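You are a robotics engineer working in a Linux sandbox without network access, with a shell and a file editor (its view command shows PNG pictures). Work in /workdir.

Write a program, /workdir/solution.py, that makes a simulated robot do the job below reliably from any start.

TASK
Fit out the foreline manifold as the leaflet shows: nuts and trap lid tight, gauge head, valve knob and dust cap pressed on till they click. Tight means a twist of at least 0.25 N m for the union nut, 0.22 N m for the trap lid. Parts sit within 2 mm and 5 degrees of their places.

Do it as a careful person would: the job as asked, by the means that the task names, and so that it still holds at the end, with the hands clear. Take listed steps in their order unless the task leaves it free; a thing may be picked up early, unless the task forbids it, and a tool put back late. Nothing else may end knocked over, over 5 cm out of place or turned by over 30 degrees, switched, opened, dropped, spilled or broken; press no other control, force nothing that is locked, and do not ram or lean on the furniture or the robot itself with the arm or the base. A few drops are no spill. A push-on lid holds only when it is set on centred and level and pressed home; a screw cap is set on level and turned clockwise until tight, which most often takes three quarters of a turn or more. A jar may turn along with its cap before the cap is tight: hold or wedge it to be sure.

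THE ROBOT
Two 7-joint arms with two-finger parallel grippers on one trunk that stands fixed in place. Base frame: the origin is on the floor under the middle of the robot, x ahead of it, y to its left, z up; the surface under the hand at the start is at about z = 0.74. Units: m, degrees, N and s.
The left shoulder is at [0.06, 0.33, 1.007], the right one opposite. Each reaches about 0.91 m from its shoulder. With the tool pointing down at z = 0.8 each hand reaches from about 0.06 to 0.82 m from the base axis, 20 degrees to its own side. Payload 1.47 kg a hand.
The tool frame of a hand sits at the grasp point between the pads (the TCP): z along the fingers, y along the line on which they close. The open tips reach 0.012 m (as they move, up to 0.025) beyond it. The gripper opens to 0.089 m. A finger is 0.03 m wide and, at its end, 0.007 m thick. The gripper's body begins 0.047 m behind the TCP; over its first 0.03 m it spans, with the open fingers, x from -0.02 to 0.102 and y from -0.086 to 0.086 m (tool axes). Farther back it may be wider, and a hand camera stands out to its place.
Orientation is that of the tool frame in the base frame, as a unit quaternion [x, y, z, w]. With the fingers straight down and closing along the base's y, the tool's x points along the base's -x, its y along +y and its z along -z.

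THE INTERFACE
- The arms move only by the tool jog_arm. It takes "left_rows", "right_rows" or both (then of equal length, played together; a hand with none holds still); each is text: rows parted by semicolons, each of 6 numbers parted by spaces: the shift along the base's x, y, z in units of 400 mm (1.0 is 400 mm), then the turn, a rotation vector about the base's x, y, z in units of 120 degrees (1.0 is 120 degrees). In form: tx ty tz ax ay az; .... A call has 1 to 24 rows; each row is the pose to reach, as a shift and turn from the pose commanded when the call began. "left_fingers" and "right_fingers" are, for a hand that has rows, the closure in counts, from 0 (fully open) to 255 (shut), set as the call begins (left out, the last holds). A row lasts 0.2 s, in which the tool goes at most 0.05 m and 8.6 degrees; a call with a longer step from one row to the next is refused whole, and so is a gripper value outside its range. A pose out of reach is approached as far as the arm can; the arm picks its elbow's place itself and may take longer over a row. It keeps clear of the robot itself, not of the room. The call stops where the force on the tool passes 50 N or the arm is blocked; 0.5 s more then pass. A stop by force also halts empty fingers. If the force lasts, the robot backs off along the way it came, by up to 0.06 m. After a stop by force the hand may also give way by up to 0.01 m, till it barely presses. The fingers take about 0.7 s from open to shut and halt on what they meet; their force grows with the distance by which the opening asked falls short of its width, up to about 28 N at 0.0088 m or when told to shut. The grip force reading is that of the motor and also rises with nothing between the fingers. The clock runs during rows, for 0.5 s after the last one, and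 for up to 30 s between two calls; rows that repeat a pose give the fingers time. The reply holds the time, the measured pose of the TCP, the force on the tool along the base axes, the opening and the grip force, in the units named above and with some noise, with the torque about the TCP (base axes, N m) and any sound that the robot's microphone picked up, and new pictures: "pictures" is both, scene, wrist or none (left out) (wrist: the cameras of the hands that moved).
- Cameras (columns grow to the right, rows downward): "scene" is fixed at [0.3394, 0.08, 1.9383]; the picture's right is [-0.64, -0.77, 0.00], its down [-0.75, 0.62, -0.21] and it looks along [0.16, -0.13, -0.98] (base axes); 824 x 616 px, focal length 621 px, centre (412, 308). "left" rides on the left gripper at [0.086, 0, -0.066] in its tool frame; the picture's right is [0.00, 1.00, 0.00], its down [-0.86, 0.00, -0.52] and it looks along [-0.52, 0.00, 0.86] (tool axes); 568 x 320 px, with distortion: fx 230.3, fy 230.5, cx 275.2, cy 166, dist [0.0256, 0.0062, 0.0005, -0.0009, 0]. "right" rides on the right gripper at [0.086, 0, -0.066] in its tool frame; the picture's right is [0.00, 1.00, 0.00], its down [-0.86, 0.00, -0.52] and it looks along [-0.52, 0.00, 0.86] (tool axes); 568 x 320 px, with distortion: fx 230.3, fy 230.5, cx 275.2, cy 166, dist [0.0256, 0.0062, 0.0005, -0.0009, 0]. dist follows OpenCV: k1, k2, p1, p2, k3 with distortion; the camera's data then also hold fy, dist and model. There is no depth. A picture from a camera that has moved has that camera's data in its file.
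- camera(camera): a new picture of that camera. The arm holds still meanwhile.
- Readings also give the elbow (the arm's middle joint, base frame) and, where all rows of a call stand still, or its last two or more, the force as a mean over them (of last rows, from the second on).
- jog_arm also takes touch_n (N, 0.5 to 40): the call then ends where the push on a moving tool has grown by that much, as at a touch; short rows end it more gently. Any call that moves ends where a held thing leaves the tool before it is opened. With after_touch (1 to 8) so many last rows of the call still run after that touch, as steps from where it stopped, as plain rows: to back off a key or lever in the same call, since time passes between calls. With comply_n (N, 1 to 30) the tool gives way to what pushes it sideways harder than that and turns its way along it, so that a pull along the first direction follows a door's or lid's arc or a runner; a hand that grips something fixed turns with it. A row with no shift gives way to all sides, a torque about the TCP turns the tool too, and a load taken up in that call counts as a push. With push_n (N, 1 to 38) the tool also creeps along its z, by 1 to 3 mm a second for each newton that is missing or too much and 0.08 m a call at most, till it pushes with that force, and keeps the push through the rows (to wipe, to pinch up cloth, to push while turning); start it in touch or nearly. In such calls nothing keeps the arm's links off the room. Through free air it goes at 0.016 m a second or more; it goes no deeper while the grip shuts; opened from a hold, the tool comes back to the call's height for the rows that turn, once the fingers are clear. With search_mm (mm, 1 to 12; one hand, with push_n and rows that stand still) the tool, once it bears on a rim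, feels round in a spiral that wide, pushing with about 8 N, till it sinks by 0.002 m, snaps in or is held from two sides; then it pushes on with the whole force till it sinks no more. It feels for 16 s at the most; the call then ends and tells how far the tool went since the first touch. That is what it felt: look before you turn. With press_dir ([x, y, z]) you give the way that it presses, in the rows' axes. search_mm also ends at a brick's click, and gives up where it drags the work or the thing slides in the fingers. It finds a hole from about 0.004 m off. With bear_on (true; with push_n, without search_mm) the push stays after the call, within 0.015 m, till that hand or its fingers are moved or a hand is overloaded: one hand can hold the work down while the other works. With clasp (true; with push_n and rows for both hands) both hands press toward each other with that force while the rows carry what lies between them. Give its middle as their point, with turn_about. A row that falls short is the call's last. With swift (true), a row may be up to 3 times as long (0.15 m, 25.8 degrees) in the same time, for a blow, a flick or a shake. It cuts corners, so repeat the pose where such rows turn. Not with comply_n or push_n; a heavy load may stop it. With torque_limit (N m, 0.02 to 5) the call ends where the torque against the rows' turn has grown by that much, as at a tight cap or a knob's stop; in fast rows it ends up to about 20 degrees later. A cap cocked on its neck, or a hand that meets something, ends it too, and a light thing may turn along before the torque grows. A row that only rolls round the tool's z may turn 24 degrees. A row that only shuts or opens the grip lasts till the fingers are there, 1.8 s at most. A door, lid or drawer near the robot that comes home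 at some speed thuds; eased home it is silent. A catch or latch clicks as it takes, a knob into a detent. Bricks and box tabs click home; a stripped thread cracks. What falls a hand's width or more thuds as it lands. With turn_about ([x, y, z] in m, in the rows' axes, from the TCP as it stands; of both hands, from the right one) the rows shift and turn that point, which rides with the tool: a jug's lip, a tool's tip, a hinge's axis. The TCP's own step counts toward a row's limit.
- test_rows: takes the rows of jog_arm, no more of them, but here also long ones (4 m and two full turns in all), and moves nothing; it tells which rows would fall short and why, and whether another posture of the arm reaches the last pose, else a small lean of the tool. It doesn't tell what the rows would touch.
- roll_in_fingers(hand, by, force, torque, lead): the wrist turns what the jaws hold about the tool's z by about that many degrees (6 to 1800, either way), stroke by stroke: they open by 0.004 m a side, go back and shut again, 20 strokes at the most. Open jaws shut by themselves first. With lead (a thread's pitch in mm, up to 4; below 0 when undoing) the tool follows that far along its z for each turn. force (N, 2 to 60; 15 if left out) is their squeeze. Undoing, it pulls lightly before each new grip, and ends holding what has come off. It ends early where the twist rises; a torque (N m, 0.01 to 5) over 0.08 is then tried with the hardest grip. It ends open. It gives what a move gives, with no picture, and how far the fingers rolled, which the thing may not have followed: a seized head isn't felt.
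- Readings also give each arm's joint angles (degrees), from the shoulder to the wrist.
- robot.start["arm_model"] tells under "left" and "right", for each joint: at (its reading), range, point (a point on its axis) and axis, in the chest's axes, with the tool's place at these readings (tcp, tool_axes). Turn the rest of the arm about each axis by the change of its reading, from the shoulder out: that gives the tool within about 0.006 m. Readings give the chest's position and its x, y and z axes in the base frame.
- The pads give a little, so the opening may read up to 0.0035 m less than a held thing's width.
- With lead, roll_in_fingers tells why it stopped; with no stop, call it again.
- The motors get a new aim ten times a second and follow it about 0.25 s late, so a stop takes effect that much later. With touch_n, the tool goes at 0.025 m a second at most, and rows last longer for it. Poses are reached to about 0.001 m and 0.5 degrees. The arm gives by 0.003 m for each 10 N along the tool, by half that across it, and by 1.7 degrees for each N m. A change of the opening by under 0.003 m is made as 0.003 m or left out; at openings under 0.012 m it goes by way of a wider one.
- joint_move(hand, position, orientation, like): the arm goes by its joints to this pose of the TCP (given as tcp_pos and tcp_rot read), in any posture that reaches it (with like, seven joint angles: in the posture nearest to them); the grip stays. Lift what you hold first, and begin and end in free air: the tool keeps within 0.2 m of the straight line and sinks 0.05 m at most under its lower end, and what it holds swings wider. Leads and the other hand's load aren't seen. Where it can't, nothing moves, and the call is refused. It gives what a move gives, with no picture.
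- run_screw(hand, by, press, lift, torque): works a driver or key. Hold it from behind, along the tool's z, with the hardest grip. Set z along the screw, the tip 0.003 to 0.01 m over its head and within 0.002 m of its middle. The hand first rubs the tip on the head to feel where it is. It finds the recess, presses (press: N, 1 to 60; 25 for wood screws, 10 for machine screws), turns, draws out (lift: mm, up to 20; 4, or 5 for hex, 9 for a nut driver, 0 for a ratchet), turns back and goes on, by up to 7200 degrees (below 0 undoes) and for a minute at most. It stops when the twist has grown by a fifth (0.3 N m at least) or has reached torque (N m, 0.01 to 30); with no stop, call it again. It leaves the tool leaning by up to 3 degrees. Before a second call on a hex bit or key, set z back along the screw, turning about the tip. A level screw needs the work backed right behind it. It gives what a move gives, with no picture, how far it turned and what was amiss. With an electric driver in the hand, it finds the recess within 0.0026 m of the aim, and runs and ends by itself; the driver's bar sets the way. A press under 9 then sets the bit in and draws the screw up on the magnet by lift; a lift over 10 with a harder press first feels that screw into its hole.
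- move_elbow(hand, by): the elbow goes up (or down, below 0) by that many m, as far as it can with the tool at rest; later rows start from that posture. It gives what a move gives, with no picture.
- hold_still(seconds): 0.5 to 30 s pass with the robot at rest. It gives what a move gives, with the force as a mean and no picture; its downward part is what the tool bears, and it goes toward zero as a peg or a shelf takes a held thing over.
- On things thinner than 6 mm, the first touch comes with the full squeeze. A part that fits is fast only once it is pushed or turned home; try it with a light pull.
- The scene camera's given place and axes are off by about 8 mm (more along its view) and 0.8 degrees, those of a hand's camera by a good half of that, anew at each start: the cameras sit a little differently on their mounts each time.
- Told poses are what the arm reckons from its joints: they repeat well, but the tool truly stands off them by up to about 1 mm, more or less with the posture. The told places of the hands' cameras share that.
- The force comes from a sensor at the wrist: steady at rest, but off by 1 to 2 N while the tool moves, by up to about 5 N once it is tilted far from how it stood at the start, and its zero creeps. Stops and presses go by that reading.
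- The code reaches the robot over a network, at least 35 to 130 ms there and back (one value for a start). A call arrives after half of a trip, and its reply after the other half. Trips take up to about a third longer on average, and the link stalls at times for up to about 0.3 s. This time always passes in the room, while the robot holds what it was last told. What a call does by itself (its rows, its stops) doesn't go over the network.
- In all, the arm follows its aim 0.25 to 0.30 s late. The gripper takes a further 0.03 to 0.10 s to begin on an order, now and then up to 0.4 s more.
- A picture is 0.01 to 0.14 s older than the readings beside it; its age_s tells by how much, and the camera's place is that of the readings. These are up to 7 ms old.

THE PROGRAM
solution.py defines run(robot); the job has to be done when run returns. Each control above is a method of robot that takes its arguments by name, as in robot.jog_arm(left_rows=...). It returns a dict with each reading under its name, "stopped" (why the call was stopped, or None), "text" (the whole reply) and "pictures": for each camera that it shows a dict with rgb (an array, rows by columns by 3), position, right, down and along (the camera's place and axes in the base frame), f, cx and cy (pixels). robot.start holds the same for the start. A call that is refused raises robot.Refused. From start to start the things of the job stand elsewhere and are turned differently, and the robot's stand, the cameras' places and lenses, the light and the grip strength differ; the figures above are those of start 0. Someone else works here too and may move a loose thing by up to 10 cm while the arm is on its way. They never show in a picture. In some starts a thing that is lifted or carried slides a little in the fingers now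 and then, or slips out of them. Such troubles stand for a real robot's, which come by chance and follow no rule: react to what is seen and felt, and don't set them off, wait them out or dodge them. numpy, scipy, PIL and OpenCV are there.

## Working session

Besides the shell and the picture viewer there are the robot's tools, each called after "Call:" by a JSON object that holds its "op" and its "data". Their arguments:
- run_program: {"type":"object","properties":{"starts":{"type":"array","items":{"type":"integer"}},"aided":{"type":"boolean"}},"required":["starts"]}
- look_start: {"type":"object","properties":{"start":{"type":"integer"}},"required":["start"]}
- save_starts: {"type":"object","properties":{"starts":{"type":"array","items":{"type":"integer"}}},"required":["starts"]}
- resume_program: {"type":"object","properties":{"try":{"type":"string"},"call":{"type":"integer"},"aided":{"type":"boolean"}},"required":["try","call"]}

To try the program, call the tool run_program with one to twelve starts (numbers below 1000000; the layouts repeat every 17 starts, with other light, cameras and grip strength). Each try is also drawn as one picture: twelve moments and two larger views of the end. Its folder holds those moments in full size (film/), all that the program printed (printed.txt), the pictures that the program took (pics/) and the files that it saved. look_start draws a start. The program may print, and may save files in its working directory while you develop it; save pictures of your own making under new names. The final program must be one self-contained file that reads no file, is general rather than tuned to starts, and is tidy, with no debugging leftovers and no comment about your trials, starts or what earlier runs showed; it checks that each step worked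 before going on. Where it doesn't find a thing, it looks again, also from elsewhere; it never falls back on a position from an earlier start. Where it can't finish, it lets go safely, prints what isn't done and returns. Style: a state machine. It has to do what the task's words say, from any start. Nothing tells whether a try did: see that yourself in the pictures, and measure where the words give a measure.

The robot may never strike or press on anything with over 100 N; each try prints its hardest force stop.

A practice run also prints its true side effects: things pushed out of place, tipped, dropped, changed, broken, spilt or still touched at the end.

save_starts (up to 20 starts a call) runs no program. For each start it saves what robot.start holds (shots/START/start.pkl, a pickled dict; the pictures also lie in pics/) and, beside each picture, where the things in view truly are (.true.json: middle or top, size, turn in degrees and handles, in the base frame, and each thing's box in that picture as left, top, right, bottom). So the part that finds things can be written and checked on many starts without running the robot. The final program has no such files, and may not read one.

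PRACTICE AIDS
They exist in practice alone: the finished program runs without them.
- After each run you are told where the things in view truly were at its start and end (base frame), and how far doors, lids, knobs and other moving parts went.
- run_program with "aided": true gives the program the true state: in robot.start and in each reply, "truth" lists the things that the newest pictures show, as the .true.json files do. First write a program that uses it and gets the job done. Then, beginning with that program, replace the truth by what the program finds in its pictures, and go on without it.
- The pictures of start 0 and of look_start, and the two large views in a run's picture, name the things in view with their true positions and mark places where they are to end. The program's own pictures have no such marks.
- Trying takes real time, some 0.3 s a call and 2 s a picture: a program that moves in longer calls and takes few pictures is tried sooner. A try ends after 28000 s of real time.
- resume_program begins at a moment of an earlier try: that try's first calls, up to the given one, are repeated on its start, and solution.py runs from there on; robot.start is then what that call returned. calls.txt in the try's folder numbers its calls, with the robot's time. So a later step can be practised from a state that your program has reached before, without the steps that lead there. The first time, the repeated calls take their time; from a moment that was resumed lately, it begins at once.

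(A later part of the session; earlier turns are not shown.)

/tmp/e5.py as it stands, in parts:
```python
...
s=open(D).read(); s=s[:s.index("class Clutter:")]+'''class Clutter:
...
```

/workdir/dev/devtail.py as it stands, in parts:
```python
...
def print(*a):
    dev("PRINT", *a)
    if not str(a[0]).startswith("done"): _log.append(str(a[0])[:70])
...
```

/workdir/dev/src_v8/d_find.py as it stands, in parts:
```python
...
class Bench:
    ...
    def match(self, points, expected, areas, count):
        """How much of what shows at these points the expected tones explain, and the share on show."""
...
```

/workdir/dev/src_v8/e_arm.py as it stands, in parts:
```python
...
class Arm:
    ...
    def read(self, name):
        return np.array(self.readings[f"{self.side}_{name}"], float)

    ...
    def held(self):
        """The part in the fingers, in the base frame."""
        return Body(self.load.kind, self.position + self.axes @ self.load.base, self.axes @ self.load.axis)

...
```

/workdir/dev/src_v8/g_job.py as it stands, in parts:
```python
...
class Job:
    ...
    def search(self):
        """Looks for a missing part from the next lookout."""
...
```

View /tmp/a.png

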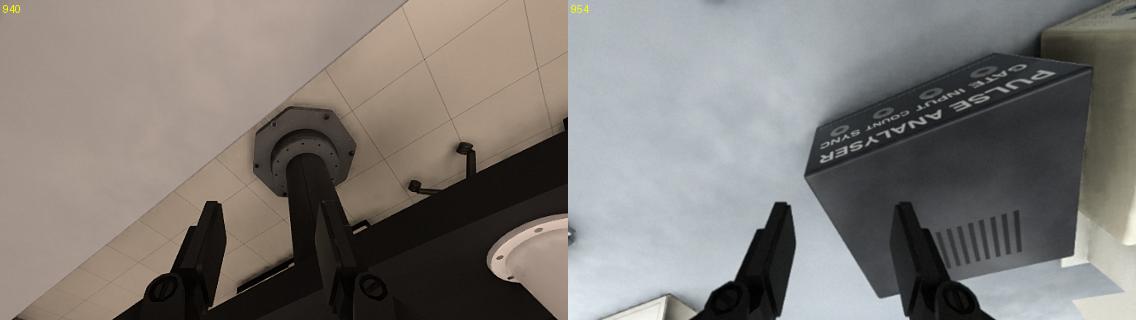

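```bash
cd /workdir/dev; cat src/d_find.py
```

```text
# ---------------------------------------------------------------- the manifold and its leaflet

PORTS = {"trap": 0.162, "gauge": 0.080, "vent": 0.0, "spare": -0.080, "pump": -0.160}
SMALL_PORTS = ("gauge", "vent", "spare", "pump")
DECK = 0.035
RIM = DECK + SHAPES["port"].height


def level_axes(angle):
    return Rotation.from_euler("z", angle, degrees=True).as_matrix()


def disc_grid(middle, radius, step):
    line = np.arange(-round(radius / step), round(radius / step) + 1) * step
    grid = np.stack(np.meshgrid(line, line, [0.0]), -1).reshape(-1, 3)
    return middle + grid[np.linalg.norm(grid, axis=1) <= radius + 1e-9]


def circle(radius, count):
    return np.array([[*heading(a), 0.0] for a in np.arange(count) * 360 / count]) * radius


@dataclass
class Manifold:
    """Its frame stands on the bench under the vent port, with y toward the trap."""
    origin: np.ndarray
    angle: float

    def at(self, x, y, z):
        return self.origin + level_axes(self.angle) @ [x, y, z]

    def from_edge(self, points):
        """How far places are within the edges of the bench that it is bolted to, or of its part of that bench."""
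        local = ((points - self.origin) @ level_axes(self.angle))[..., :2]
        return np.minimum(local - (-0.245, -0.45), (0.35, 0.56) - local).min(-1)

    def socket(self, port):
        return Body("trap" if port == "trap" else "port", self.at(0, PORTS[port], DECK))

    def blocks(self):
        frame = self.origin, level_axes(self.angle)
        return [Block(*frame, (-0.030, -0.192, 0), (0.030, 0.194, DECK + MM)),
                Block(*frame, (-0.020, -0.215, 0), (0.020, 0.217, 0.007))]


def find_manifold(view, near=None):
    """Finds the row of four dark bores in bright rims; returns it with the contrast of its bores."""
    step = 2.5 * MM
    if near is None:
        middle, span, angles, unseen = (0.55, 0.0), (0.4, 0.95), np.arange(-21, 22, 1.5), 0.0
    else:
        middle, span, angles, unseen = near.origin, (0.08, 0.3), [near.angle], 0.4
    xs, ys = (middle[k] + np.arange(-span[k], span[k], step) for k in (0, 1))
    plane = np.stack(np.meshgrid(xs, ys, [BENCH + RIM], indexing="ij"), -1)[:, :, 0]
    light, seen = view.sample(view.project(plane)).mean(2) + 15, view.sees(plane)
    if not seen.any():
        return near, 0.0
    radius = np.hypot(*np.mgrid[-9:10, -9:10]) * step
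    inner, outer = (ring / ring.sum() for ring in (radius < 0.011, np.abs(radius - 0.0175) < 0.002))
    rim = cv2.filter2D(np.log(np.minimum(light, np.median(light[seen]))), -1, outer)
    bore = np.where(ndimage.minimum_filter(seen, 11), rim - np.log(cv2.filter2D(light, -1, inner)), unseen)
    too_far = near is not None and np.linalg.norm(plane - near.origin - UP * RIM, axis=2) > 0.039
    best, manifold = 0.0, near
    for angle in angles:
        dx, dy = heading(angle + 90) / step
        row = [cv2.warpAffine(bore, np.float32([[1, 0, -y * dy], [0, 1, -y * dx]]), bore.shape[::-1])
               for y in [PORTS[port] for port in SMALL_PORTS] + [PORTS["pump"] - 0.08]]
        score = np.tensordot([0.45, 0.25, 0.2, 0.1], np.sort(row[:4], 0), 1)
        score -= 0.7 * np.maximum(row[4] - 0.4, 0) + 9 * too_far
        at = np.unravel_index(score.argmax(), score.shape)
        if score[at] > best:
            best, manifold = float(score[at]), Manifold(plane[at] - UP * RIM, float(angle))
    return manifold, best


@dataclass
class Leaflet:
    """Its frame stands at the middle of its foot, with x pointing behind it."""
    origin: np.ndarray
    angle: float
    HALF, LENGTH, LEAN = 0.21, 0.30, 30.0

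    @property
    def axes(self):
        return Rotation.from_euler("yz", [self.LEAN, self.angle], degrees=True).as_matrix()

    def blocks(self):
        wide = self.HALF + 0.006
        return [Block(self.origin, self.axes, (-0.006, -wide, -0.006), (0.01, wide, self.LENGTH + 0.01)),
                Block(self.origin, level_axes(self.angle), (-0.004, -wide, 0), (0.4, wide, 0.01))]


def find_leaflet(views, manifold):
    """Finds the warm white sheet behind the manifold by its foot and its sides."""
    foot = [(0, y, 0, 0, 0, 1) for y in np.linspace(-0.2, 0.2, 21)]
    sides = [(0, -s * Leaflet.HALF, z, 0, s, 0) for s in (1, -1) for z in np.linspace(0.01, 0.15, 8)]
    border, inward = np.split(np.array(foot + sides), 2, 1)
    warmth = []
    for view in views:
        tone = np.log(cv2.GaussianBlur(view.rgb, (0, 0), 1.0) + 10)
        warmth.append(tone[..., 0] - tone[..., 2] + 0.3 * tone.mean(2))
    best = Leaflet(manifold.at(0.18, 0, 0), manifold.angle)
    for span, step, turns in ((0.16, 0.005, np.arange(-15, 16, 1.5)), (0.006, 0.002, [-1, 0, 1])):
        places, found = disc_grid(best.origin, span, step), []
        places = places[np.abs((places - manifold.origin) @ level_axes(manifold.angle)[:, 0] - 0.18) < 0.07]
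        for angle in np.add(best.angle, turns):
            axes, score = Leaflet(best.origin, angle).axes, 0.0
            for view, image in zip(views, warmth):
                paper, bench = (places[:, None] + (border + inward * k) @ axes.T for k in (0.005, -0.007))
                inner, outer = view.project(paper), view.project(bench)
                contrast = np.tanh((view.sample(inner, image) - view.sample(outer, image)) / 0.16)
                score = score + (contrast * view.inside(inner)).mean(1)
            found.append((score.max(), Leaflet(places[score.argmax()], float(angle))))
        best = max(found, key=lambda pair: pair[0])[1]
    return best


# ---------------------------------------------------------------- finding loose parts by their colours

USUAL_MATCH = {"drying cartridge": 0.92, "small ring": 0.84, "large ring": 0.84, "gauge tube": 0.72,
               "valve housing": 0.89, "blanking stopper": 0.94, "hose nozzle": 0.74, "union nut": 0.91,
               "trap lid": 0.76, "gauge head": 0.91, "valve knob": 0.95, "dust cap": 0.94}
SHINY = ("gauge tube", "hose nozzle", "trap lid")
REVERSIBLE = ("small ring", "large ring")
CLOSE_PIXEL = 1.3 * MM


def tones(rgb, bench):
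    """Lightness, warmth and greenness against the bench's own colour."""
    red, green, blue = np.moveaxis((rgb + 5) / (bench + 5) - 1, -1, 0)
    return np.stack([(red + green + blue) / 3, 2 * (red - blue), 3 * green - 1.5 * (red + blue)], -1)


def pattern(body, eye):
    """Points on a body and on the bench round it, with their expected tones and apparent areas."""
    step = (body.shape.radius + 10 * MM) / 8
    points, shades, areas = body.faces(eye, step)
    floor = disc_grid(body.foot, body.spread + 14 * MM, 1.3 * step)
    floor = floor[~body.hides(floor, eye)]
    if body.lying:
        gap = np.linalg.norm((floor[:, None] - points)[..., :2], axis=2).min(1) / MM - 1
    else:
        gap = (np.hypot(*(floor - body.middle)[:, :2].T) - body.spread) / MM
    out, wall = np.maximum(gap, 0), (body.shape.wall if body.upright else body.shape.radius) / MM
    shadow = np.where(gap < -4, -0.72, -0.55) * wall / (wall + 6 + 2 * out + 0.6 * out ** 2)
    return (np.concatenate([points, floor]), np.concatenate([SHADES[shades], np.outer(shadow, [1, 0, 0])]),
            np.concatenate([areas, (1.3 * step) ** 2 * unit(eye - floor)[:, 2]]), len(points))


@lru_cache(maxsize=None)
def resting_pattern(kind, lean, toward, elevation):
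    """The pattern of a part that rests on the origin, as seen from that high over the x axis."""
    across, height = heading(elevation)
    return pattern(resting(kind, np.zeros(3), lean, toward), np.array([across, 0, height]) * 0.3)


@dataclass(eq=False)
class Sighting:
    """A part as a picture showed it. Its colours and its edges each match it from 0 to 1."""
    body: Body
    colours: float
    edges: float
    share: float
    expected: bool = False
    edge_length: float = 1.0

    @property
    def worth(self):
        return self.colours + 0.4 * self.edges

    @property
    def evidence(self):
        """Tells poses of one part apart: each edge that shows speaks for a pose, each other one against it."""
        return self.colours + 0.5 * (self.edges - 0.2) * self.edge_length

    @property
    def convincing(self):
        if self.expected:
            return (self.share > 0.3 and max(self.colours, self.edges - 0.05) > 0.5
                    and self.edges > (0.2 if self.body.kind in SHINY else 0.28))
        return (self.share > 0.5 and self.worth > (0.85 if self.body.upright else 0.8)
                and self.edges > (0.25 if self.colours > 0.9 else 0.33))


def touching(one, other):
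    return apart(one.middle, other.middle) < 0.85 * sum(
        min(body.spread, body.shape.radius) for body in (one, other))


def alike(one, other):
    return one.kind == other.kind and apart(one.middle, other.middle) < 0.015 and one.axis @ other.axis > 0.9


class Bench:
    """A view of the bench: which pixels show it, and their tones against its bare top."""

    def __init__(self, view, manifold, blocks):
        self.view, self.manifold, self.blocks, size = view, manifold, blocks, tuple(view.size)
        small = cv2.resize(view.rgb, tuple(view.size // 2), interpolation=cv2.INTER_AREA)
        pixels = np.stack(np.meshgrid(*(np.arange(n) * 2 + 0.5 for n in view.size // 2)), -1)
        floor = view.on_level(pixels, BENCH)
        shown = np.linalg.norm(floor - view.eye, axis=2) < 4 * MM * view.focal[0]
        for block in [*view.screens, *blocks]:
            shown[shown] = ~block.hides(floor[shown], view.eye)
        bare = shown & (manifold.from_edge(floor) > 0)
        top = np.median(small[bare], 0) if bare.any() else np.full(3, 150.0)
        blur = 0.005 * view.focal[0] / (view.eye[2] - BENCH)
        for spread in (0.28, 0.2, 0.16):
            like = bare * np.exp(-(tones(small, top) ** 2).sum(2) / spread ** 2)
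            sums = cv2.resize(np.dstack([small * like[..., None], like]), tuple(view.size // 8),
                              interpolation=cv2.INTER_AREA)
            sums = cv2.resize(cv2.GaussianBlur(sums, (0, 0), blur), small.shape[1::-1])
            top = (sums[..., :3] + 0.01 * top) / (sums[..., 3:] + 0.01)
        shown = cv2.resize(shown.astype(np.uint8), size, interpolation=cv2.INTER_NEAREST)
        self.shown = np.pad(shown, 1)
        self.tones = np.pad(tones(cv2.GaussianBlur(view.rgb, (0, 0), 0.55), cv2.resize(top, size)),
                            ((1, 1), (1, 1), (0, 0))).astype(np.float32)

    def match(self, points, expected, areas, count):
        """How much of what shows at these points the expected tones explain, and the share on show."""
        cells = self.view.cells(points)
        weights, seen = self.shown[cells] * areas, self.tones[cells]
        share = weights[..., :count].sum(-1) / areas[:count].sum()
        both = (np.einsum("...k,...k", seen, expected) * weights).sum(-1)
        model = weights @ (expected ** 2).sum(1) + 1e-12
        picture = ((np.einsum("...k,...k", seen, seen) + 0.003) * weights).sum(-1) + 1e-12
        gain = (both / model).clip(0.7, 1.35)
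        return (2 * gain * both - gain ** 2 * model) / picture * np.minimum(1, 0.25 + share), share

    def match_resting(self, kind, places, lean=0, toward=0):
        """The match of a part at many places; its top leans by `toward` from the way to the camera."""
        sight = self.view.eye - places - UP * SHAPES[kind].height / 2
        across = np.hypot(sight[:, 0], sight[:, 1])
        elevations = np.round(np.degrees(np.arctan2(sight[:, 2], across)) / 8) * 8
        way = sight * [1, 1, 0] / np.maximum(across, 1e-6)[:, None]
        frames = np.stack([way, np.cross(UP, way), np.broadcast_to(UP, way.shape)], 1)
        colours = np.zeros(len(places))
        for elevation in np.unique(elevations):
            some = elevations == elevation
            points, *rest = resting_pattern(kind, lean, toward, elevation)
            colours[some] = self.match(places[some, None] + points @ frames[some], *rest)[0]
        return colours / USUAL_MATCH[kind]

    def share_shown(self, body):
        return float(self.match(*pattern(body, self.view.eye))[1])

    def likeness(self, body, colours):
        """Shiny parts mirror the hand when it is near, so their colours then count for less."""
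        near = self.view.pixel_size(body.middle) < CLOSE_PIXEL
        return 0.52 + 0.48 * np.maximum(colours, 0) if near and body.kind in SHINY else colours

    def odd_places(self, places):
        """Those of the places over which something else than the bench shows."""
        odd = (self.shown > 0) & ((np.linalg.norm(self.tones, axis=2) > 0.22) | (self.tones[..., 0] > 0.09))
        probes = np.concatenate([circle(r, 6) + UP * z for r, z in ((0.005, 0.02), (0.014, 0.008))])
        rim = self.view.cells(places[:, None] + circle(0.05, 12))
        return places[(odd[self.view.cells(places[:, None] + probes)].sum(1) >= 5) & (odd[rim].sum(1) < 9)]

    def strike_out(self, body):
        pixels = self.view.project(body.edges(self.view.eye, 3 * MM)[0]) + 1
        mask = np.zeros(self.shown.shape, np.uint8)
        cv2.fillConvexPoly(mask, cv2.convexHull(np.round(pixels).astype(np.int32)), 1)
        self.shown[cv2.dilate(mask, np.ones((5, 5), np.uint8)) > 0] = 0

    def poses_near(self, guesses):
        """The likeliest ways, upright or not, in which a part rests near some rough guesses."""
        if not guesses:
            return []
        kind, place, poses = guesses[0].kind, guesses[0].foot, []
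        shifts = disc_grid(0, 0.05, 1.5 * MM)
        shifts = shifts[np.min([np.linalg.norm(place + shifts - body.foot, axis=1) for body in guesses], 0) < 0.02]
        for lean in [0, *SHAPES[kind].rests]:
            found = []
            for turn in range(0, 360, 10) if lean % 180 else [0]:
                body = resting(kind, place, lean, turn + bearing(self.view.eye - place))
                edges = self.view.match_edges(body, shifts, self.shown)
                best = np.argsort(edges)[-25:]
                colours = self.match_resting(kind, place + shifts[best], lean, turn)
                scores = 2.5 * edges[best] + self.likeness(body, colours)
                found.append((scores.max(), body.moved(shifts[best[scores.argmax()]])))
            peaks = [entry for k, entry in enumerate(found)
                     if all(entry[0] >= found[(k + side) % len(found)][0] for side in (-2, -1, 1, 2))]
            poses += [body for _, body in sorted(peaks, key=lambda entry: -entry[0])[:3]]
        return poses

    def sighting(self, body, found=(), expected=False):
        """What the picture makes of a part that is thought to rest about there."""
        others = [s.body for s in found if apart(s.body.base, body.base) < 0.09]
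        others += [block for block in self.blocks if block.hides(disc_grid(body.foot, 0.04, 0.02),
                                                                 self.view.eye).any()]
        freedoms = np.concatenate([LEVEL * 2 * MM, SPIN * 0.1 * body.lying])
        body, edges = max((fit_edges(self.view, body.moved(0, UP * turn), freedoms,
                                     (7 if expected else 4) * MM, others)
                           for turn in ((-0.07, 0, 0.07) if body.lying else [0])), key=lambda fit: fit[1])
        edges /= self.view.clarity if expected and body.kind in SHINY else 1
        colours, share = self.match(*pattern(body, self.view.eye))
        length = len(body.edges(self.view.eye, MM)[0]) * MM / (2 * np.pi * body.shape.radius)
        return Sighting(body, float(self.likeness(body, colours / USUAL_MATCH[body.kind])), edges,
                        float(share), expected, length)

    def guesses(self, places, kind, lean):
        """The likeliest ways in which a part rests on these places at a lean, each with its likeness."""
        turns = range(0, 360, 20) if lean % 180 else [0]
        colours, found = np.array([self.match_resting(kind, places, lean, turn) for turn in turns]), []
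        while len(found) < (4 if lean else 12) and colours.max() > 0.3:
            way, best = np.unravel_index(colours.argmax(), colours.shape)
            near = disc_grid(places[best], 3 * MM, MM)
            fine = self.match_resting(kind, near, lean, turns[way])
            body = resting(kind, near[fine.argmax()], lean, turns[way] + bearing(self.view.eye - places[best]))
            found.append((self.likeness(body, fine.max()), body))
            colours[:, np.linalg.norm(places - places[best], axis=1) < 0.025] = 0
        return found

    def parts(self, places, kinds, upset=(), known=()):
        """The parts that rest on these places, the plainest first.

        Only the upset kinds are also sought lying or upside down. The known parts are expected.
        A part that stands close beside a plainer one shows once that is struck out.
        """
        found = []
        self.add_parts(found, places, kinds, upset, known)
        if found:
            gaps = np.min([np.linalg.norm(places - s.body.foot, axis=1) - s.body.spread for s in found], 0)
            self.add_parts(found, places[(gaps > 0.008) & (gaps < 0.055)], kinds, upset, ())
        return found

    def add_parts(self, found, places, kinds, upset, known):
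        places = self.odd_places(places)
        tumbled = [kind for kind in kinds if kind in upset and kind not in REVERSIBLE]
        guesses = [(max(s.colours, s.edges), body) for body in known for s in [self.sighting(body, expected=True)]]
        for kind in kinds if len(places) else ():
            for lean in [0] + SHAPES[kind].rests * (kind in tumbled):
                guesses += self.guesses(places, kind, lean)
        guesses = sorted((guess for guess in guesses if guess[0] > 0.5
                          and not any(touching(guess[1], s.body) for s in found)), key=lambda guess: -guess[0])
        while guesses:
            plainest, first = guesses[0]
            near = [body for score, body in guesses
                    if touching(body, first) and (score > plainest - 0.2 or body in known)]
            expected = {body.kind for body in near if body in known}
            rivals = [self.sighting(body, found, body in known) for body in near if body in known or body.upright]
            for kind in tumbled:
                rivals += [self.sighting(body, found, kind in expected)
                           for body in self.poses_near([body for body in near if body.kind == kind])]
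            rivals = [rival for rival in rivals if rival.convincing and not (
                rival.body.lying and self.manifold.from_edge(rival.body.foot) < 0.6 * rival.body.spread)]
            guesses = [guess for guess in guesses if guess[1] not in near]
            if rivals:
                best = max(rivals, key=lambda rival: rival.worth + 0.04 * rival.expected)
                twins = [rival for rival in rivals if rival.body.kind == best.body.kind]
                found.append(max(twins, key=lambda twin: twin.evidence + 0.02 * any(
                    alike(body, twin.body) for body in known)))
                self.strike_out(found[-1].body)
                guesses = [guess for guess in guesses if not touching(guess[1], found[-1].body)]


class Clutter:
    """Where large foreign things stand: stretches of the bench that pictures have shown only covered.

    The rim of such a stretch is just the thing's shadow.
    """
    STEP, SHADOW, HEIGHT = 6 * MM, 9 * MM, 0.11

    def __init__(self, manifold):
        self.corner = manifold.origin + [-0.23, -0.43, 0]
        self.floor = self.corner + np.moveaxis(np.mgrid[:100, :210, :1][..., 0], 0, -1) * self.STEP
        self.covered = np.zeros(self.floor.shape[:2], bool)
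        self.bare, self.gaps = self.covered.copy(), np.ones(self.covered.shape)

    def note(self, bench):
        cells = bench.view.cells(self.floor)
        shown, odd = bench.shown[cells] > 0, np.linalg.norm(bench.tones[cells], axis=-1) > 0.33
        self.covered |= shown & odd
        self.bare |= shown & ~odd
        large = ndimage.binary_opening(self.covered & ~self.bare, np.ones((12, 12)))
        outside, inside = (ndimage.distance_transform_edt(cells, self.STEP) for cells in (~large, large))
        self.gaps = outside - inside + self.SHADOW if large.any() else np.ones(large.shape)

    def clearance(self, points):
        cells = (points - self.corner)[:, :2].T / self.STEP
        aside = ndimage.map_coordinates(self.gaps, cells, order=1, mode="nearest")
        return np.hypot(np.maximum(aside, 0), np.maximum(points[:, 2] - BENCH - self.HEIGHT, 0)).min()
```

```bash
cd /workdir/dev; cat lg.py; ls ../runs/032_start157 | head -20; cat > k1.py <<'EOF'
import glob,re,sys,ast,numpy as np
from collections import defaultdict
good=defaultdict(list); bad=defaultdict(list)
for run in sys.argv[1:]:
  for d in sorted(glob.glob(f'../runs/{run}_start*')):
    try: L=open(d+'/log.txt').read().splitlines()
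    except: continue
    seen=None; chose=None; intake=False
    for l in L:
        m=re.match(r'(\d+) (\w+) (.*)',l)
        if not m: continue
        n,t,r=m.groups()
        if t=='SEEN': seen=ast.literal_eval(re.sub(r'np.float\d+\(([^)]*)\)',r'\1',r))
        if t=='CHOSE':
            k=r.split(' on the')[0]; xy=[float(v) for v in re.search(r'\[([^\]]*)\]',r).group(1).split()[:2]]; chose=(k,xy)
        if t=='STATE' and r.startswith('take '):
            c=[s for s in seen if s[0]==chose[0] and np.hypot(s[1][0]-chose[1][0],s[1][1]-chose[1][1])<0.03]
            intake=(c[0] if c else (chose[0],chose[1],-1,0,0,0))
        elif intake and t=='HELD': good[intake[0]].append(intake); intake=False
        elif intake and t=='PRINT' and 'setback' in r: bad[intake[0]].append((d[-12:],n,intake[1:],r[9:])); intake=False
for k in good:
    a=np.array([s[2:] for s in good[k]],float); w=a[:,1]+0.4*a[:,2]
    print(k,len(a),'worth pct',np.percentile(w,[0,1,5,25,50]).round(2),'col',np.percentile(a[:,1],[0,1,5,50]).round(2))
    for b in bad[k]: print('    ',b)
EOF
python k1.py 024 025 026 031 032
```

```text
import sys,re
run,a,b=sys.argv[1],int(sys.argv[2]),int(sys.argv[3]); pat=sys.argv[4] if len(sys.argv)>4 else None; w=int(sys.argv[5]) if len(sys.argv)>5 else 170
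for l in open(f'/workdir/runs/{run}/log.txt'):
    m=re.match(r' *(\d+) +[\d.]+ (.*)',l)
    if not m: print(l.rstrip()[:200]); continue
    if a<=int(m[1])<=b and (re.match(pat,m[2]) if pat else not re.match('STATE|SEEN|PUSH|TURN|NUDGE|PRINT done|HIDDEN|LEVEL',m[2])): print(m[1],m[2][:w])
calls.log
calls.txt
ckpt_1012.pkl
ckpt_119.pkl
ckpt_137.pkl
ckpt_157.pkl
ckpt_174.pkl
ckpt_190.pkl
ckpt_202.pkl
ckpt_206.pkl
ckpt_208.pkl
ckpt_226.pkl
ckpt_244.pkl
ckpt_260.pkl
ckpt_270.pkl
ckpt_273.pkl
ckpt_275.pkl
ckpt_294.pkl
ckpt_311.pkl
ckpt_325.pkl
```

```bash
cd /workdir/dev; sed -i "s/m=re.match(r'(\\\\d+) (\\\\w+) (.\*)',l)/m=re.match(r' *(\\\\d+) +[\\\\d.]+ (\\\\w+) (.*)',l)/" k1.py; grep -n "m=re" k1.py; python k1.py 024 025 026 031 032
```

```text
10:        m=re.match(r' *(\d+) +[\d.]+ (\w+) (.*)',l)
drying cartridge 74 worth pct [1.12 1.13 1.14 1.19 1.21] col [0.94 0.95 0.98 1.  ]
small ring 338 worth pct [1.09 1.12 1.17 1.25 1.28] col [0.81 0.85 0.91 1.01]
     ('025_start117', '164', ([0.5678, 0.1138], 0, 0.99, 0.7, 1.0), 'the fingers shut to 0 mm on the small ring')
     ('025_start121', '234', ([0.6429, -0.0778], 0, 1.0, 0.67, 1.0), 'the fingers shut to 0 mm on the small ring')
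     ('026_start135', '172', ([0.5627, -0.1114], 0, 1.01, 0.68, 1.0), 'the fingers shut to 0 mm on the small ring')
     ('026_start139', '273', ([0.517, 0.1136], 0, 1.02, 0.66, 1.0), 'the fingers shut to 0 mm on the small ring')
     ('031_start140', '192', ([0.4923, -0.1478], 0, 0.99, 0.68, 1.0), 'the fingers shut to 0 mm on the small ring')
large ring 76 worth pct [1.08 1.08 1.12 1.21 1.26] col [0.8  0.82 0.86 1.02]
     ('024_start107', '138', ([0.5337, 0.1881], 0, 1.0, 0.46, 1.0), 'the fingers shut to 0 mm on the large ring')
     ('032_start157', '202', ([0.7844, 0.3161], 0, 0.98, 0.69, 1.0), 'the fingers shut to 0 mm on the large ring')
hose nozzle 84 worth pct [0.92 0.96 0.99 1.04 1.1 ] col [0.8  0.8  0.82 0.92]
     ('032_start160', '393', ([0.5434, -0.1827], 0, 0.77, 0.3, 1.0), 'the fingers shut to 40 mm on the hose nozzle')
     ('032_start160', '404', ([0.5418, -0.1862], 0, 0.81, 0.31, 1.0), 'the fingers shut to 34 mm on the hose nozzle')
     ('032_start160', '415', ([0.5404, -0.1766], 0, 0.74, 0.34, 1.0), 'the fingers shut to 35 mm on the hose nozzle')
valve housing 76 worth pct [1.   1.02 1.06 1.11 1.17] col [0.84 0.86 0.89 0.96]
blanking stopper 76 worth pct [0.99 1.03 1.11 1.17 1.21] col [0.82 0.87 0.91 1.  ]
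gauge tube 91 worth pct [0.83 0.87 0.9  0.98 1.09] col [0.7  0.7  0.72 0.88]
     ('025_start113', '411', ([0.5827, -0.2201], 103, 0.92, 0.47, 1.0), 'the fingers shut to 54 mm on the gauge tube')
     ('025_start113', '423', ([0.5829, -0.2196], 103, 0.92, 0.42, 1.0), 'the fingers shut to 55 mm on the gauge tube')
     ('025_start113', '435', ([0.5828, -0.2198], 103, 0.92, 0.45, 1.0), 'the fingers shut to 54 mm on the gauge tube')
     ('025_start113', '447', ([0.5837, -0.2205], 103, 0.94, 0.46, 0.99), 'the fingers shut to 54 mm on the gauge tube')
     ('025_start113', '473', ([0.6449, -0.2983], 103, 0.75, 0.48, 0.95), 'the fingers shut to 54 mm on the gauge tube')
     ('025_start113', '485', ([0.6444, -0.2965], 103, 0.89, 0.45, 0.76), 'the fingers shut to 54 mm on the gauge tube')
     ('025_start113', '498', ([0.6438, -0.2953], 103, 0.82, 0.44, 0.95), 'the fingers shut to 54 mm on the gauge tube')
     ('025_start113', '513', ([0.6433, -0.2938], 103, 0.9, 0.45, 0.73), 'the fingers shut to 54 mm on the gauge tube')
     ('025_start113', '526', ([0.6423, -0.2933], 103, 0.82, 0.44, 0.94), 'the fingers shut to 54 mm on the gauge tube')
     ('025_start113', '538', ([0.6421, -0.2917], 103, 0.78, 0.45, 1.0), 'the fingers shut to 55 mm on the gauge tube')
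     ('025_start113', '551', ([0.6411, -0.2914], 103, 0.82, 0.43, 0.95), 'the fingers shut to 54 mm on the gauge tube')
     ('025_start113', '565', ([0.6408, -0.2897], 103, 0.9, 0.44, 0.75), 'the fingers shut to 54 mm on the gauge tube')
union nut 322 worth pct [0.91 0.97 0.99 1.1  1.18] col [0.77 0.82 0.85 0.98]
     ('026_start131', '517', ([0.6619, 0.4758], 90, 0.64, 0.5, 1.0), 'a finger met something over the union nut')
     ('026_start131', '528', ([0.6624, 0.4753], 90, 0.77, 0.54, 1.0), 'a finger met something over the union nut')
     ('026_start131', '612', ([0.6623, 0.4754], 90, 0.74, 0.45, 1.0), 'a finger met something over the union nut')
     ('026_start131', '623', ([0.6625, 0.4755], 90, 0.77, 0.53, 1.0), 'a finger met something over the union nut')
     ('026_start131', '634', ([0.6623, 0.4753], 90, 0.73, 0.45, 1.0), 'a finger met something over the union nut')
     ('026_start131', '645', ([0.6625, 0.4754], 90, 0.77, 0.53, 1.0), 'a finger met something over the union nut')
     ('026_start131', '655', ([0.6623, 0.4754], 90, 0.72, 0.45, 1.0), 'the left hand was stopped: stopped in row 4 (left hand): the force on the tool passed its limit at 50 N (the readings are from after the stop); the commanded pose is now the measured one')
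     ('026_start131', '665', ([0.6626, 0.4755], 90, 0.82, 0.54, 1.0), 'a finger met something over the union nut')
     ('026_start131', '676', ([0.6621, 0.4755], 90, 0.74, 0.45, 1.0), 'a finger met something over the union nut')
     ('026_start131', '686', ([0.6624, 0.4755], 90, 0.77, 0.53, 1.0), 'the left hand was stopped: stopped in row 4 (left hand): the force on the tool passed its limit at 50 N (the readings are from after the stop); the commanded pose is now the measured one')
     ('026_start131', '696', ([0.6622, 0.4754], 90, 0.73, 0.45, 1.0), 'a finger met something over the union nut')
     ('026_start131', '707', ([0.6627, 0.4756], 90, 0.77, 0.54, 1.0), 'a finger met something over the union nut')
     ('026_start131', '718', ([0.6623, 0.4756], 90, 0.72, 0.44, 1.0), 'a finger met something over the union nut')
     ('026_start131', '729', ([0.6625, 0.4753], 90, 0.77, 0.53, 1.0), 'a finger met something over the union nut')
     ('026_start131', '740', ([0.6623, 0.4755], 90, 0.73, 0.46, 1.0), 'a finger met something over the union nut')
     ('026_start131', '751', ([0.6624, 0.4753], 90, 0.78, 0.52, 1.0), 'a finger met something over the union nut')
     ('026_start131', '761', ([0.6625, 0.4755], 90, 0.72, 0.45, 1.0), 'the left hand was stopped: stopped in row 4 (left hand): the force on the tool passed its limit at 50 N (the readings are from after the stop); the commanded pose is now the measured one')
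trap lid 94 worth pct [0.65 0.66 0.67 0.79 0.95] col [0.52 0.52 0.52 0.82]
gauge head 67 worth pct [1.16 1.16 1.16 1.2  1.22] col [0.96 0.97 0.99 1.01]
valve knob 58 worth pct [1.08 1.09 1.11 1.14 1.19] col [0.92 0.92 0.93 0.97]
     ('031_start144', '645', ([0.3381, -0.2966], 0, 0.98, 0.64, 1.0), 'the fingers shut to 0 mm on the valve knob')
     ('032_start157', '948', ([0.4097, -0.1554], 0, 0.73, 0.29, 1.0), 'the fingers shut to 0 mm on the valve knob')
     ('032_start157', '959', ([0.6999, 0.5148], 0, 0.65, 0.41, 1.0), 'a finger met something over the valve knob')
dust cap 63 worth pct [1.16 1.17 1.19 1.22 1.24] col [0.95 0.96 0.96 0.99]
```

```bash
cd /workdir/dev; cat > k2.py <<'EOF'
import glob,re,sys,ast,numpy as np
kind=sys.argv[1]; real=[]; false=[]
for run in sys.argv[2:]:
  for d in sorted(glob.glob(f'../runs/{run}_start*')):
    try: L=open(d+'/log.txt').read().splitlines()
    except: continue
    S=[]; held=[]; last=None
    for l in L:
        m=re.match(r' *(\d+) +[\d.]+ (\w+) (.*)',l)
        if not m: continue
        n,t,r=m.groups()
        if t=='SEEN':
            for s in ast.literal_eval(re.sub(r'np.float\d+\(([^)]*)\)',r'\1',r)):
                if s[0]==kind: S.append((d[-12:],int(n),*s[1:]))
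        if t=='CHOSE' and r.startswith(kind): last=[float(v) for v in re.search(r'\[([^\]]*)\]',r).group(1).split()[:2]]
        if t=='HELD' and r.startswith(kind): held.append(last)
    first=S[0][2] if S else None
    for s in S:
        (real if any(np.hypot(s[2][0]-h[0],s[2][1]-h[1])<0.02 for h in held) else false).append(s)
print(len(real),len(false))
print('real low'); [print('  ',s) for s in sorted(real,key=lambda s:s[4])[:14]]
print('others'); [print('  ',s) for s in sorted(false,key=lambda s:s[4]) if s[4]<0.92]
EOF
python k2.py "valve knob" 024 025 026 031 032 | cut -c1-120 | head -70
```

```text
285 243
real low
   ('031_start147', 312, [0.4508, -0.13], 0, 0.57, 0.57, 0.34)
   ('032_start154', 394, [0.3731, -0.171], 0, 0.58, 0.75, 0.34)
   ('025_start118', 387, [0.6373, -0.4169], 0, 0.63, 0.63, 0.37)
   ('024_start103', 491, [0.3741, -0.1714], 0, 0.68, 0.8, 0.44)
   ('026_start137', 307, [0.3739, -0.1725], 0, 0.68, 0.55, 0.43)
   ('026_start130', 239, [0.4522, -0.1304], 0, 0.69, 0.79, 0.44)
   ('024_start103', 312, [0.3729, -0.1711], 0, 0.7, 0.68, 0.44)
   ('026_start137', 492, [0.3739, -0.1717], 0, 0.74, 0.79, 0.5)
   ('026_start128', 355, [0.4198, -0.2618], 0, 0.83, 0.52, 0.57)
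   ('025_start120', 513, [0.3739, -0.1714], 0, 0.86, 0.79, 0.6)
   ('032_start162', 342, [0.4193, -0.2614], 0, 0.87, 0.53, 0.61)
   ('025_start127', 217, [0.3378, -0.2966], 0, 0.88, 0.81, 0.63)
   ('031_start142', 279, [0.6407, -0.3868], 0, 0.89, 0.52, 0.65)
   ('026_start130', 850, [0.4478, -0.1338], 0, 0.91, 0.69, 1.0)
others
   ('032_start160', 467, [0.5334, -0.1808], 0, 0.57, 0.45, 1.0)
   ('025_start121', 274, [0.3408, -0.2034], 0, 0.58, 0.55, 0.39)
   ('025_start113', 375, [0.4522, -0.1305], 0, 0.6, 0.6, 0.38)
   ('025_start113', 255, [0.4523, -0.1303], 0, 0.63, 0.82, 0.37)
   ('032_start160', 472, [0.5351, -0.1756], 0, 0.64, 0.45, 1.0)
   ('032_start157', 954, [0.6999, 0.5148], 0, 0.65, 0.41, 1.0)
   ('026_start130', 66, [0.6449, 0.5933], 0, 0.67, 0.45, 1.0)
   ('031_start140', 195, [0.4142, -0.1055], 0, 0.68, 0.29, 1.0)
   ('024_start106', 58, [0.6936, 0.5478], 0, 0.69, 0.41, 1.0)
   ('024_start110', 96, [0.5777, 0.435], 0, 0.7, 0.42, 0.6)
   ('025_start121', 62, [0.5304, 0.6416], 0, 0.7, 0.39, 1.0)
   ('032_start160', 294, [0.4145, -0.2429], 0, 0.7, 0.41, 0.59)
   ('032_start157', 970, [0.6866, 0.5582], 180, 0.71, 0.37, 0.94)
   ('024_start101', 66, [0.8477, 0.4737], 0, 0.72, 0.35, 1.0)
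   ('024_start105', 66, [0.6656, 0.5406], 0, 0.72, 0.34, 1.0)
   ('024_start106', 58, [0.8491, 0.5332], 0, 0.72, 0.33, 1.0)
   ('026_start132', 58, [0.8203, 0.4153], 0, 0.72, 0.33, 0.8)
   ('031_start148', 77, [0.5051, -0.4942], 0, 0.72, 0.42, 1.0)
   ('024_start101', 66, [0.6944, 0.4646], 0, 0.73, 0.41, 1.0)
   ('024_start103', 82, [0.7516, 0.5823], 0, 0.73, 0.33, 1.0)
   ('026_start131', 682, [0.6025, 0.516], 0, 0.73, 0.33, 1.0)
   ('031_start146', 66, [0.6906, 0.5032], 0, 0.73, 0.41, 0.78)
   ('032_start157', 940, [0.4097, -0.1554], 0, 0.73, 0.29, 1.0)
   ('032_start163', 66, [0.8514, 0.4917], 0, 0.73, 0.34, 1.0)
   ('024_start100', 397, [0.4182, -0.0673], 0, 0.74, 0.34, 0.64)
   ('024_start104', 90, [0.6985, 0.63], 0, 0.74, 0.33, 1.0)
   ('024_start104', 157, [0.6985, 0.6358], 0, 0.74, 0.34, 1.0)
   ('025_start121', 344, [0.6881, 0.6216], 0, 0.74, 0.37, 0.7)
   ('026_start130', 66, [0.798, 0.5902], 0, 0.74, 0.36, 0.7)
   ('032_start161', 91, [0.1645, -0.4984], 0, 0.74, 0.36, 0.92)
   ('024_start104', 90, [0.5495, 0.6184], 0, 0.75, 0.35, 1.0)
   ('025_start113', 339, [0.4524, -0.1303], 0, 0.75, 0.58, 0.51)
   ('025_start117', 58, [0.7066, 0.518], 0, 0.75, 0.33, 1.0)
   ('025_start117', 185, [0.7066, 0.5181], 0, 0.75, 0.34, 1.0)
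   ('025_start117', 292, [0.7066, 0.5181], 0, 0.75, 0.33, 1.0)
   ('025_start117', 432, [0.7066, 0.518], 0, 0.75, 0.34, 1.0)
   ('025_start117', 465, [0.7066, 0.518], 0, 0.75, 0.36, 1.0)
   ('025_start117', 573, [0.7066, 0.5181], 0, 0.75, 0.34, 1.0)
   ('025_start117', 607, [0.7066, 0.5181], 0, 0.75, 0.33, 1.0)
   ('025_start117', 720, [0.7066, 0.518], 0, 0.75, 0.33, 1.0)
   ('025_start117', 753, [0.7066, 0.5181], 0, 0.75, 0.34, 1.0)
   ('026_start132', 58, [0.8409, 0.4509], 0, 0.75, 0.36, 1.0)
   ('031_start140', 186, [0.4137, -0.1114], 0, 0.75, 0.37, 0.57)
   ('031_start147', 66, [0.7683, 0.563], 0, 0.75, 0.34, 0.89)
   ('031_start149', 58, [0.8209, 0.4177], 0, 0.75, 0.39, 0.73)
   ('032_start163', 66, [0.6939, 0.5012], 0, 0.75, 0.34, 0.75)
   ('024_start109', 58, [0.8381, 0.4417], 0, 0.76, 0.35, 1.0)
   ('024_start110', 808, [0.3381, -0.2977], 0, 0.76, 0.72, 0.5)
   ('031_start140', 141, [0.8456, 0.5463], 0, 0.76, 0.33, 0.72)
   ('032_start157', 58, [0.8229, 0.5221], 0, 0.76, 0.34, 1.0)
   ('032_start160', 165, [0.4143, -0.0003], 0, 0.76, 0.39, 0.63)
   ('024_start110', 790, [0.575, 0.4348], 0, 0.77, 0.35, 0.71)
   ('025_start120', 82, [0.7292, 0.5733], 0, 0.77, 0.36, 1.0)
```

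```bash
cd /workdir/dev; cat >> k2.py <<'EOF'
print('upset real'); [print('  ',s, round(s[4]+.4*s[5],2)) for s in real if s[3]!=0]
print('lowest worth', sorted(round((s[4]+.4*s[5])/min(1,.25+s[6]),2) for s in real)[:10])
EOF
python k2.py "valve knob" 016 017 018 019 020 021 022 023 024 025 026 027 028 029 030 031 032 | sed -n '/upset real/,$p' | cut -c1-120 | head -50; grep -n "knob" src/b_shapes.py
```

```text
166:    "valve knob": Shape([(0, 10, "black"), (4.5, 10, "black"), (4.5, 0, "slate"), (17, 0, "slate"),Traceback (most recent call last):
  File "/workdir/dev/k2.py", line 19, in <module>
    (real if any(np.hypot(s[2][0]-h[0],s[2][1]-h[1])<0.02 for h in held) else false).append(s)
             ~~~^^^^^^^^^^^^^^^^^^^^^^^^^^^^^^^^^^^^^^^^^^^^^^^^^^^^^^^^
  File "/workdir/dev/k2.py", line 19, in <genexpr>
    (real if any(np.hypot(s[2][0]-h[0],s[2][1]-h[1])<0.02 for h in held) else false).append(s)
                                  ~^^^
TypeError: 'NoneType' object is not subscriptable
```

```bash
cd /workdir/dev; sed -i 's/for h in held) else/for h in held if h) else/' k2.py; python k2.py "valve knob" 020 021 022 023 024 025 026 027 028 029 030 031 032 | sed -n '/upset real/,$p' | cut -c1-120 | head -50; sed -n 150,175p src/b_shapes.py
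```

```text
upset real
   ('/021_start52', 343, [0.5903, 0.3169], 90, 0.99, 0.45, 1.0) 1.17
   ('/021_start52', 360, [0.5914, 0.3226], 180, 1.0, 0.61, 1.0) 1.24
   ('/021_start52', 391, [0.5936, 0.3276], 180, 0.99, 0.71, 1.0) 1.27
   ('/021_start52', 395, [0.5935, 0.3269], 180, 1.01, 0.65, 1.0) 1.27
   ('/021_start52', 411, [0.5886, 0.3225], 90, 0.98, 0.44, 1.0) 1.16
   ('/021_start52', 413, [0.5884, 0.3224], 90, 0.98, 0.47, 1.0) 1.17
   ('/021_start57', 104, [0.5742, -0.4643], 90, 0.98, 0.55, 1.0) 1.2
   ('/021_start57', 121, [0.5711, -0.4557], 180, 1.01, 0.68, 1.0) 1.28
   ('/021_start57', 152, [0.5675, -0.4554], 180, 0.98, 0.77, 1.0) 1.29
   ('/021_start57', 155, [0.5696, -0.4548], 180, 1.0, 0.64, 1.0) 1.26
   ('/021_start57', 171, [0.5708, -0.4582], 90, 0.96, 0.62, 1.0) 1.21
   ('/023_start44', 135, [0.6317, -0.4006], 180, 0.97, 0.67, 1.0) 1.24
   ('/023_start44', 137, [0.6315, -0.4003], 180, 1.0, 0.6, 1.0) 1.24
   ('/023_start44', 156, [0.6252, -0.4474], 90, 0.97, 0.52, 1.0) 1.18
   ('/023_start51', 96, [0.6892, -0.4384], 90, 0.97, 0.5, 1.0) 1.17
   ('/023_start51', 113, [0.6933, -0.4371], 180, 1.0, 0.63, 1.0) 1.25
   ('/023_start51', 144, [0.696, -0.4345], 180, 0.94, 0.8, 1.0) 1.26
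   ('/023_start51', 147, [0.6938, -0.4351], 180, 0.99, 0.62, 1.0) 1.24
   ('/023_start51', 166, [0.6936, -0.4438], 90, 0.96, 0.55, 1.0) 1.18
   ('/023_start51', 168, [0.6935, -0.4443], 90, 0.96, 0.6, 1.0) 1.2
   ('/023_start54', 439, [0.5355, -0.3536], 90, 0.97, 0.53, 1.0) 1.18
   ('/023_start54', 459, [0.5355, -0.354], 180, 0.98, 0.6, 1.0) 1.22
   ('/023_start54', 475, [0.5355, -0.3372], 180, 1.01, 0.62, 1.0) 1.26
   ('/023_start54', 477, [0.5358, -0.3368], 180, 1.01, 0.61, 1.0) 1.25
   ('/023_start54', 495, [0.549, -0.3597], 90, 0.96, 0.59, 1.0) 1.2
   ('/023_start57', 470, [0.6233, -0.4433], 90, 0.98, 0.52, 1.0) 1.19
   ('/023_start57', 486, [0.6223, -0.4343], 180, 1.01, 0.63, 1.0) 1.26
   ('/023_start57', 500, [0.6237, -0.4446], 180, 1.02, 0.64, 1.0) 1.28
   ('/023_start57', 502, [0.6222, -0.4445], 180, 1.0, 0.65, 1.0) 1.26
   ('/023_start57', 520, [0.6243, -0.435], 90, 0.98, 0.53, 1.0) 1.19
   ('/023_start58', 364, [0.5044, -0.3969], 90, 0.98, 0.56, 1.0) 1.2
   ('/023_start58', 390, [0.5106, -0.4026], 180, 1.0, 0.68, 1.0) 1.27
   ('/023_start58', 404, [0.5136, -0.4009], 180, 0.97, 0.71, 1.0) 1.25
   ('/023_start58', 406, [0.5137, -0.4017], 180, 0.98, 0.68, 1.0) 1.25
   ('/023_start58', 426, [0.5005, -0.3939], 90, 0.97, 0.59, 1.0) 1.21
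   ('/023_start59', 368, [0.3175, 0.1087], 90, 0.97, 0.37, 1.0) 1.12
   ('/023_start59', 386, [0.3181, 0.103], 180, 0.94, 0.47, 1.0) 1.13
   ('/023_start59', 402, [0.3185, 0.1041], 180, 0.94, 0.44, 1.0) 1.12
   ('/023_start59', 404, [0.318, 0.1042], 180, 0.98, 0.64, 1.0) 1.24
   ('/023_start59', 423, [0.318, 0.1084], 90, 0.97, 0.38, 1.0) 1.12
lowest worth [0.82, 0.9, 0.91, 0.91, 0.92, 0.92, 0.92, 0.92, 0.92, 0.92]
    "large ring": centring_ring(17.2, 19.5, 24.2),
    "gauge tube": fitting("steel", (11.9, 5.5, "steel"), (11.9, 40.5, "steel"), (7.5, 40.5, "black"),
                          (7.5, 51.3, "black"), (0, 51.3, "black")),
    "valve housing": fitting("brass", (11.9, 5.5, "brass"), (11.9, 35.5, "brass"),
                             (3.9, 35.5, "brass"), (3.9, 45.7, "steel"), (0, 45.7, "steel")),
    "blanking stopper": fitting("black", (9.8, 5.5, "black"), (9.8, 31, "black"), (0, 31, "black")),
    "hose nozzle": fitting("white", (11.9, 5.5, "white"), (11.9, 29, "white"), (6.7, 29, "white"),
                           (6.7, 51, "white"), (4.2, 51, "slate"), (0, 51, "slate")),
    "union nut": Shape([(22.5, 0, "blue"), (25.9, 0, "blue"), (25.9, 24, "blue"), (14, 24, "blue"),
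                        (14, 19, "blue"), (22.5, 19, "blue")]),
    "trap lid": Shape([(0, 21, "steel"), (25.5, 21, "steel"), (25.5, 0, "steel"), (28.8, 0, "steel"),
                       (28.8, 25.5, "steel"), (16.9, 25.5, "steel"), (16.9, 40.3, "steel"),
                       (0, 40.3, "steel")], centre=26),
    "gauge head": Shape([(0, 12, "black"), (8.5, 12, "black"), (8.5, 0, "green"), (19.6, 0, "green"),
                         (19.6, 36, "green"), (14.7, 36, "black"), (3.2, 36, "white"),
                         (0, 36, "white")]),
    "valve knob": Shape([(0, 10, "black"), (4.5, 10, "black"), (4.5, 0, "slate"), (17, 0, "slate"),
                         (17, 15, "slate"), (0, 15, "slate")]),
    "dust cap": Shape([(0, 20, "red"), (7.5, 20, "red"), (7.5, 0, "red"), (10.3, 0, "red"),
                       (10.3, 22.6, "red"), (0, 22.6, "red")]),
    "port": Shape([(0, 0, "steel"), (21.3, 0, "steel"), (21.3, 14.5, "steel"), (13.4, 14.5, "black"),
                   (13.4, 1, "black"), (0, 1, "black")]),
    "trap": Shape([(0, 0, "steel"), (24.3, 0, "steel"), (24.3, 34, "steel"), (20.5, 34, "steel"),
                   (20.5, 1, "steel"), (0, 1, "steel")]),
}
```

```bash
cd /workdir/dev; cat >> k2.py <<'EOF'
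print('LOW'); [print('  ',s) for s in real if (s[4]+.4*s[5])/min(1,.25+s[6])<1.05]
EOF
python k2.py "valve knob" 020 021 022 023 024 025 026 027 028 029 030 031 032 | sed -n '/LOW/,$p' | cut -c1-120 | head -50
```

```text
LOW
   ('/021_start52', 243, [0.3737, -0.1804], 0, 0.74, 0.52, 1.0)
   ('/021_start52', 245, [0.3736, -0.1803], 0, 0.84, 0.52, 1.0)
   ('/021_start52', 247, [0.3735, -0.1803], 0, 0.72, 0.51, 1.0)
   ('/021_start52', 251, [0.3734, -0.1804], 0, 0.72, 0.5, 1.0)
   ('/021_start52', 255, [0.3734, -0.1801], 0, 0.72, 0.5, 1.0)
   ('/021_start52', 259, [0.3734, -0.1802], 0, 0.71, 0.48, 1.0)
   ('/021_start52', 263, [0.3734, -0.1804], 0, 0.72, 0.49, 1.0)
   ('/021_start52', 267, [0.3733, -0.1803], 0, 0.74, 0.49, 1.0)
   ('/021_start52', 271, [0.3732, -0.1807], 0, 0.72, 0.49, 1.0)
   ('/021_start52', 275, [0.3734, -0.1804], 0, 0.71, 0.5, 1.0)
   ('/021_start52', 279, [0.3737, -0.1803], 0, 0.74, 0.53, 1.0)
   ('/021_start52', 283, [0.3737, -0.1799], 0, 0.73, 0.5, 1.0)
   ('/021_start52', 287, [0.3737, -0.1803], 0, 0.72, 0.5, 1.0)
   ('/021_start52', 291, [0.3734, -0.1804], 0, 0.73, 0.49, 1.0)
   ('/021_start52', 295, [0.3736, -0.18], 0, 0.71, 0.5, 1.0)
   ('/021_start52', 299, [0.3735, -0.1803], 0, 0.74, 0.48, 1.0)
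   ('/021_start52', 303, [0.3734, -0.1805], 0, 0.65, 0.43, 1.0)
```

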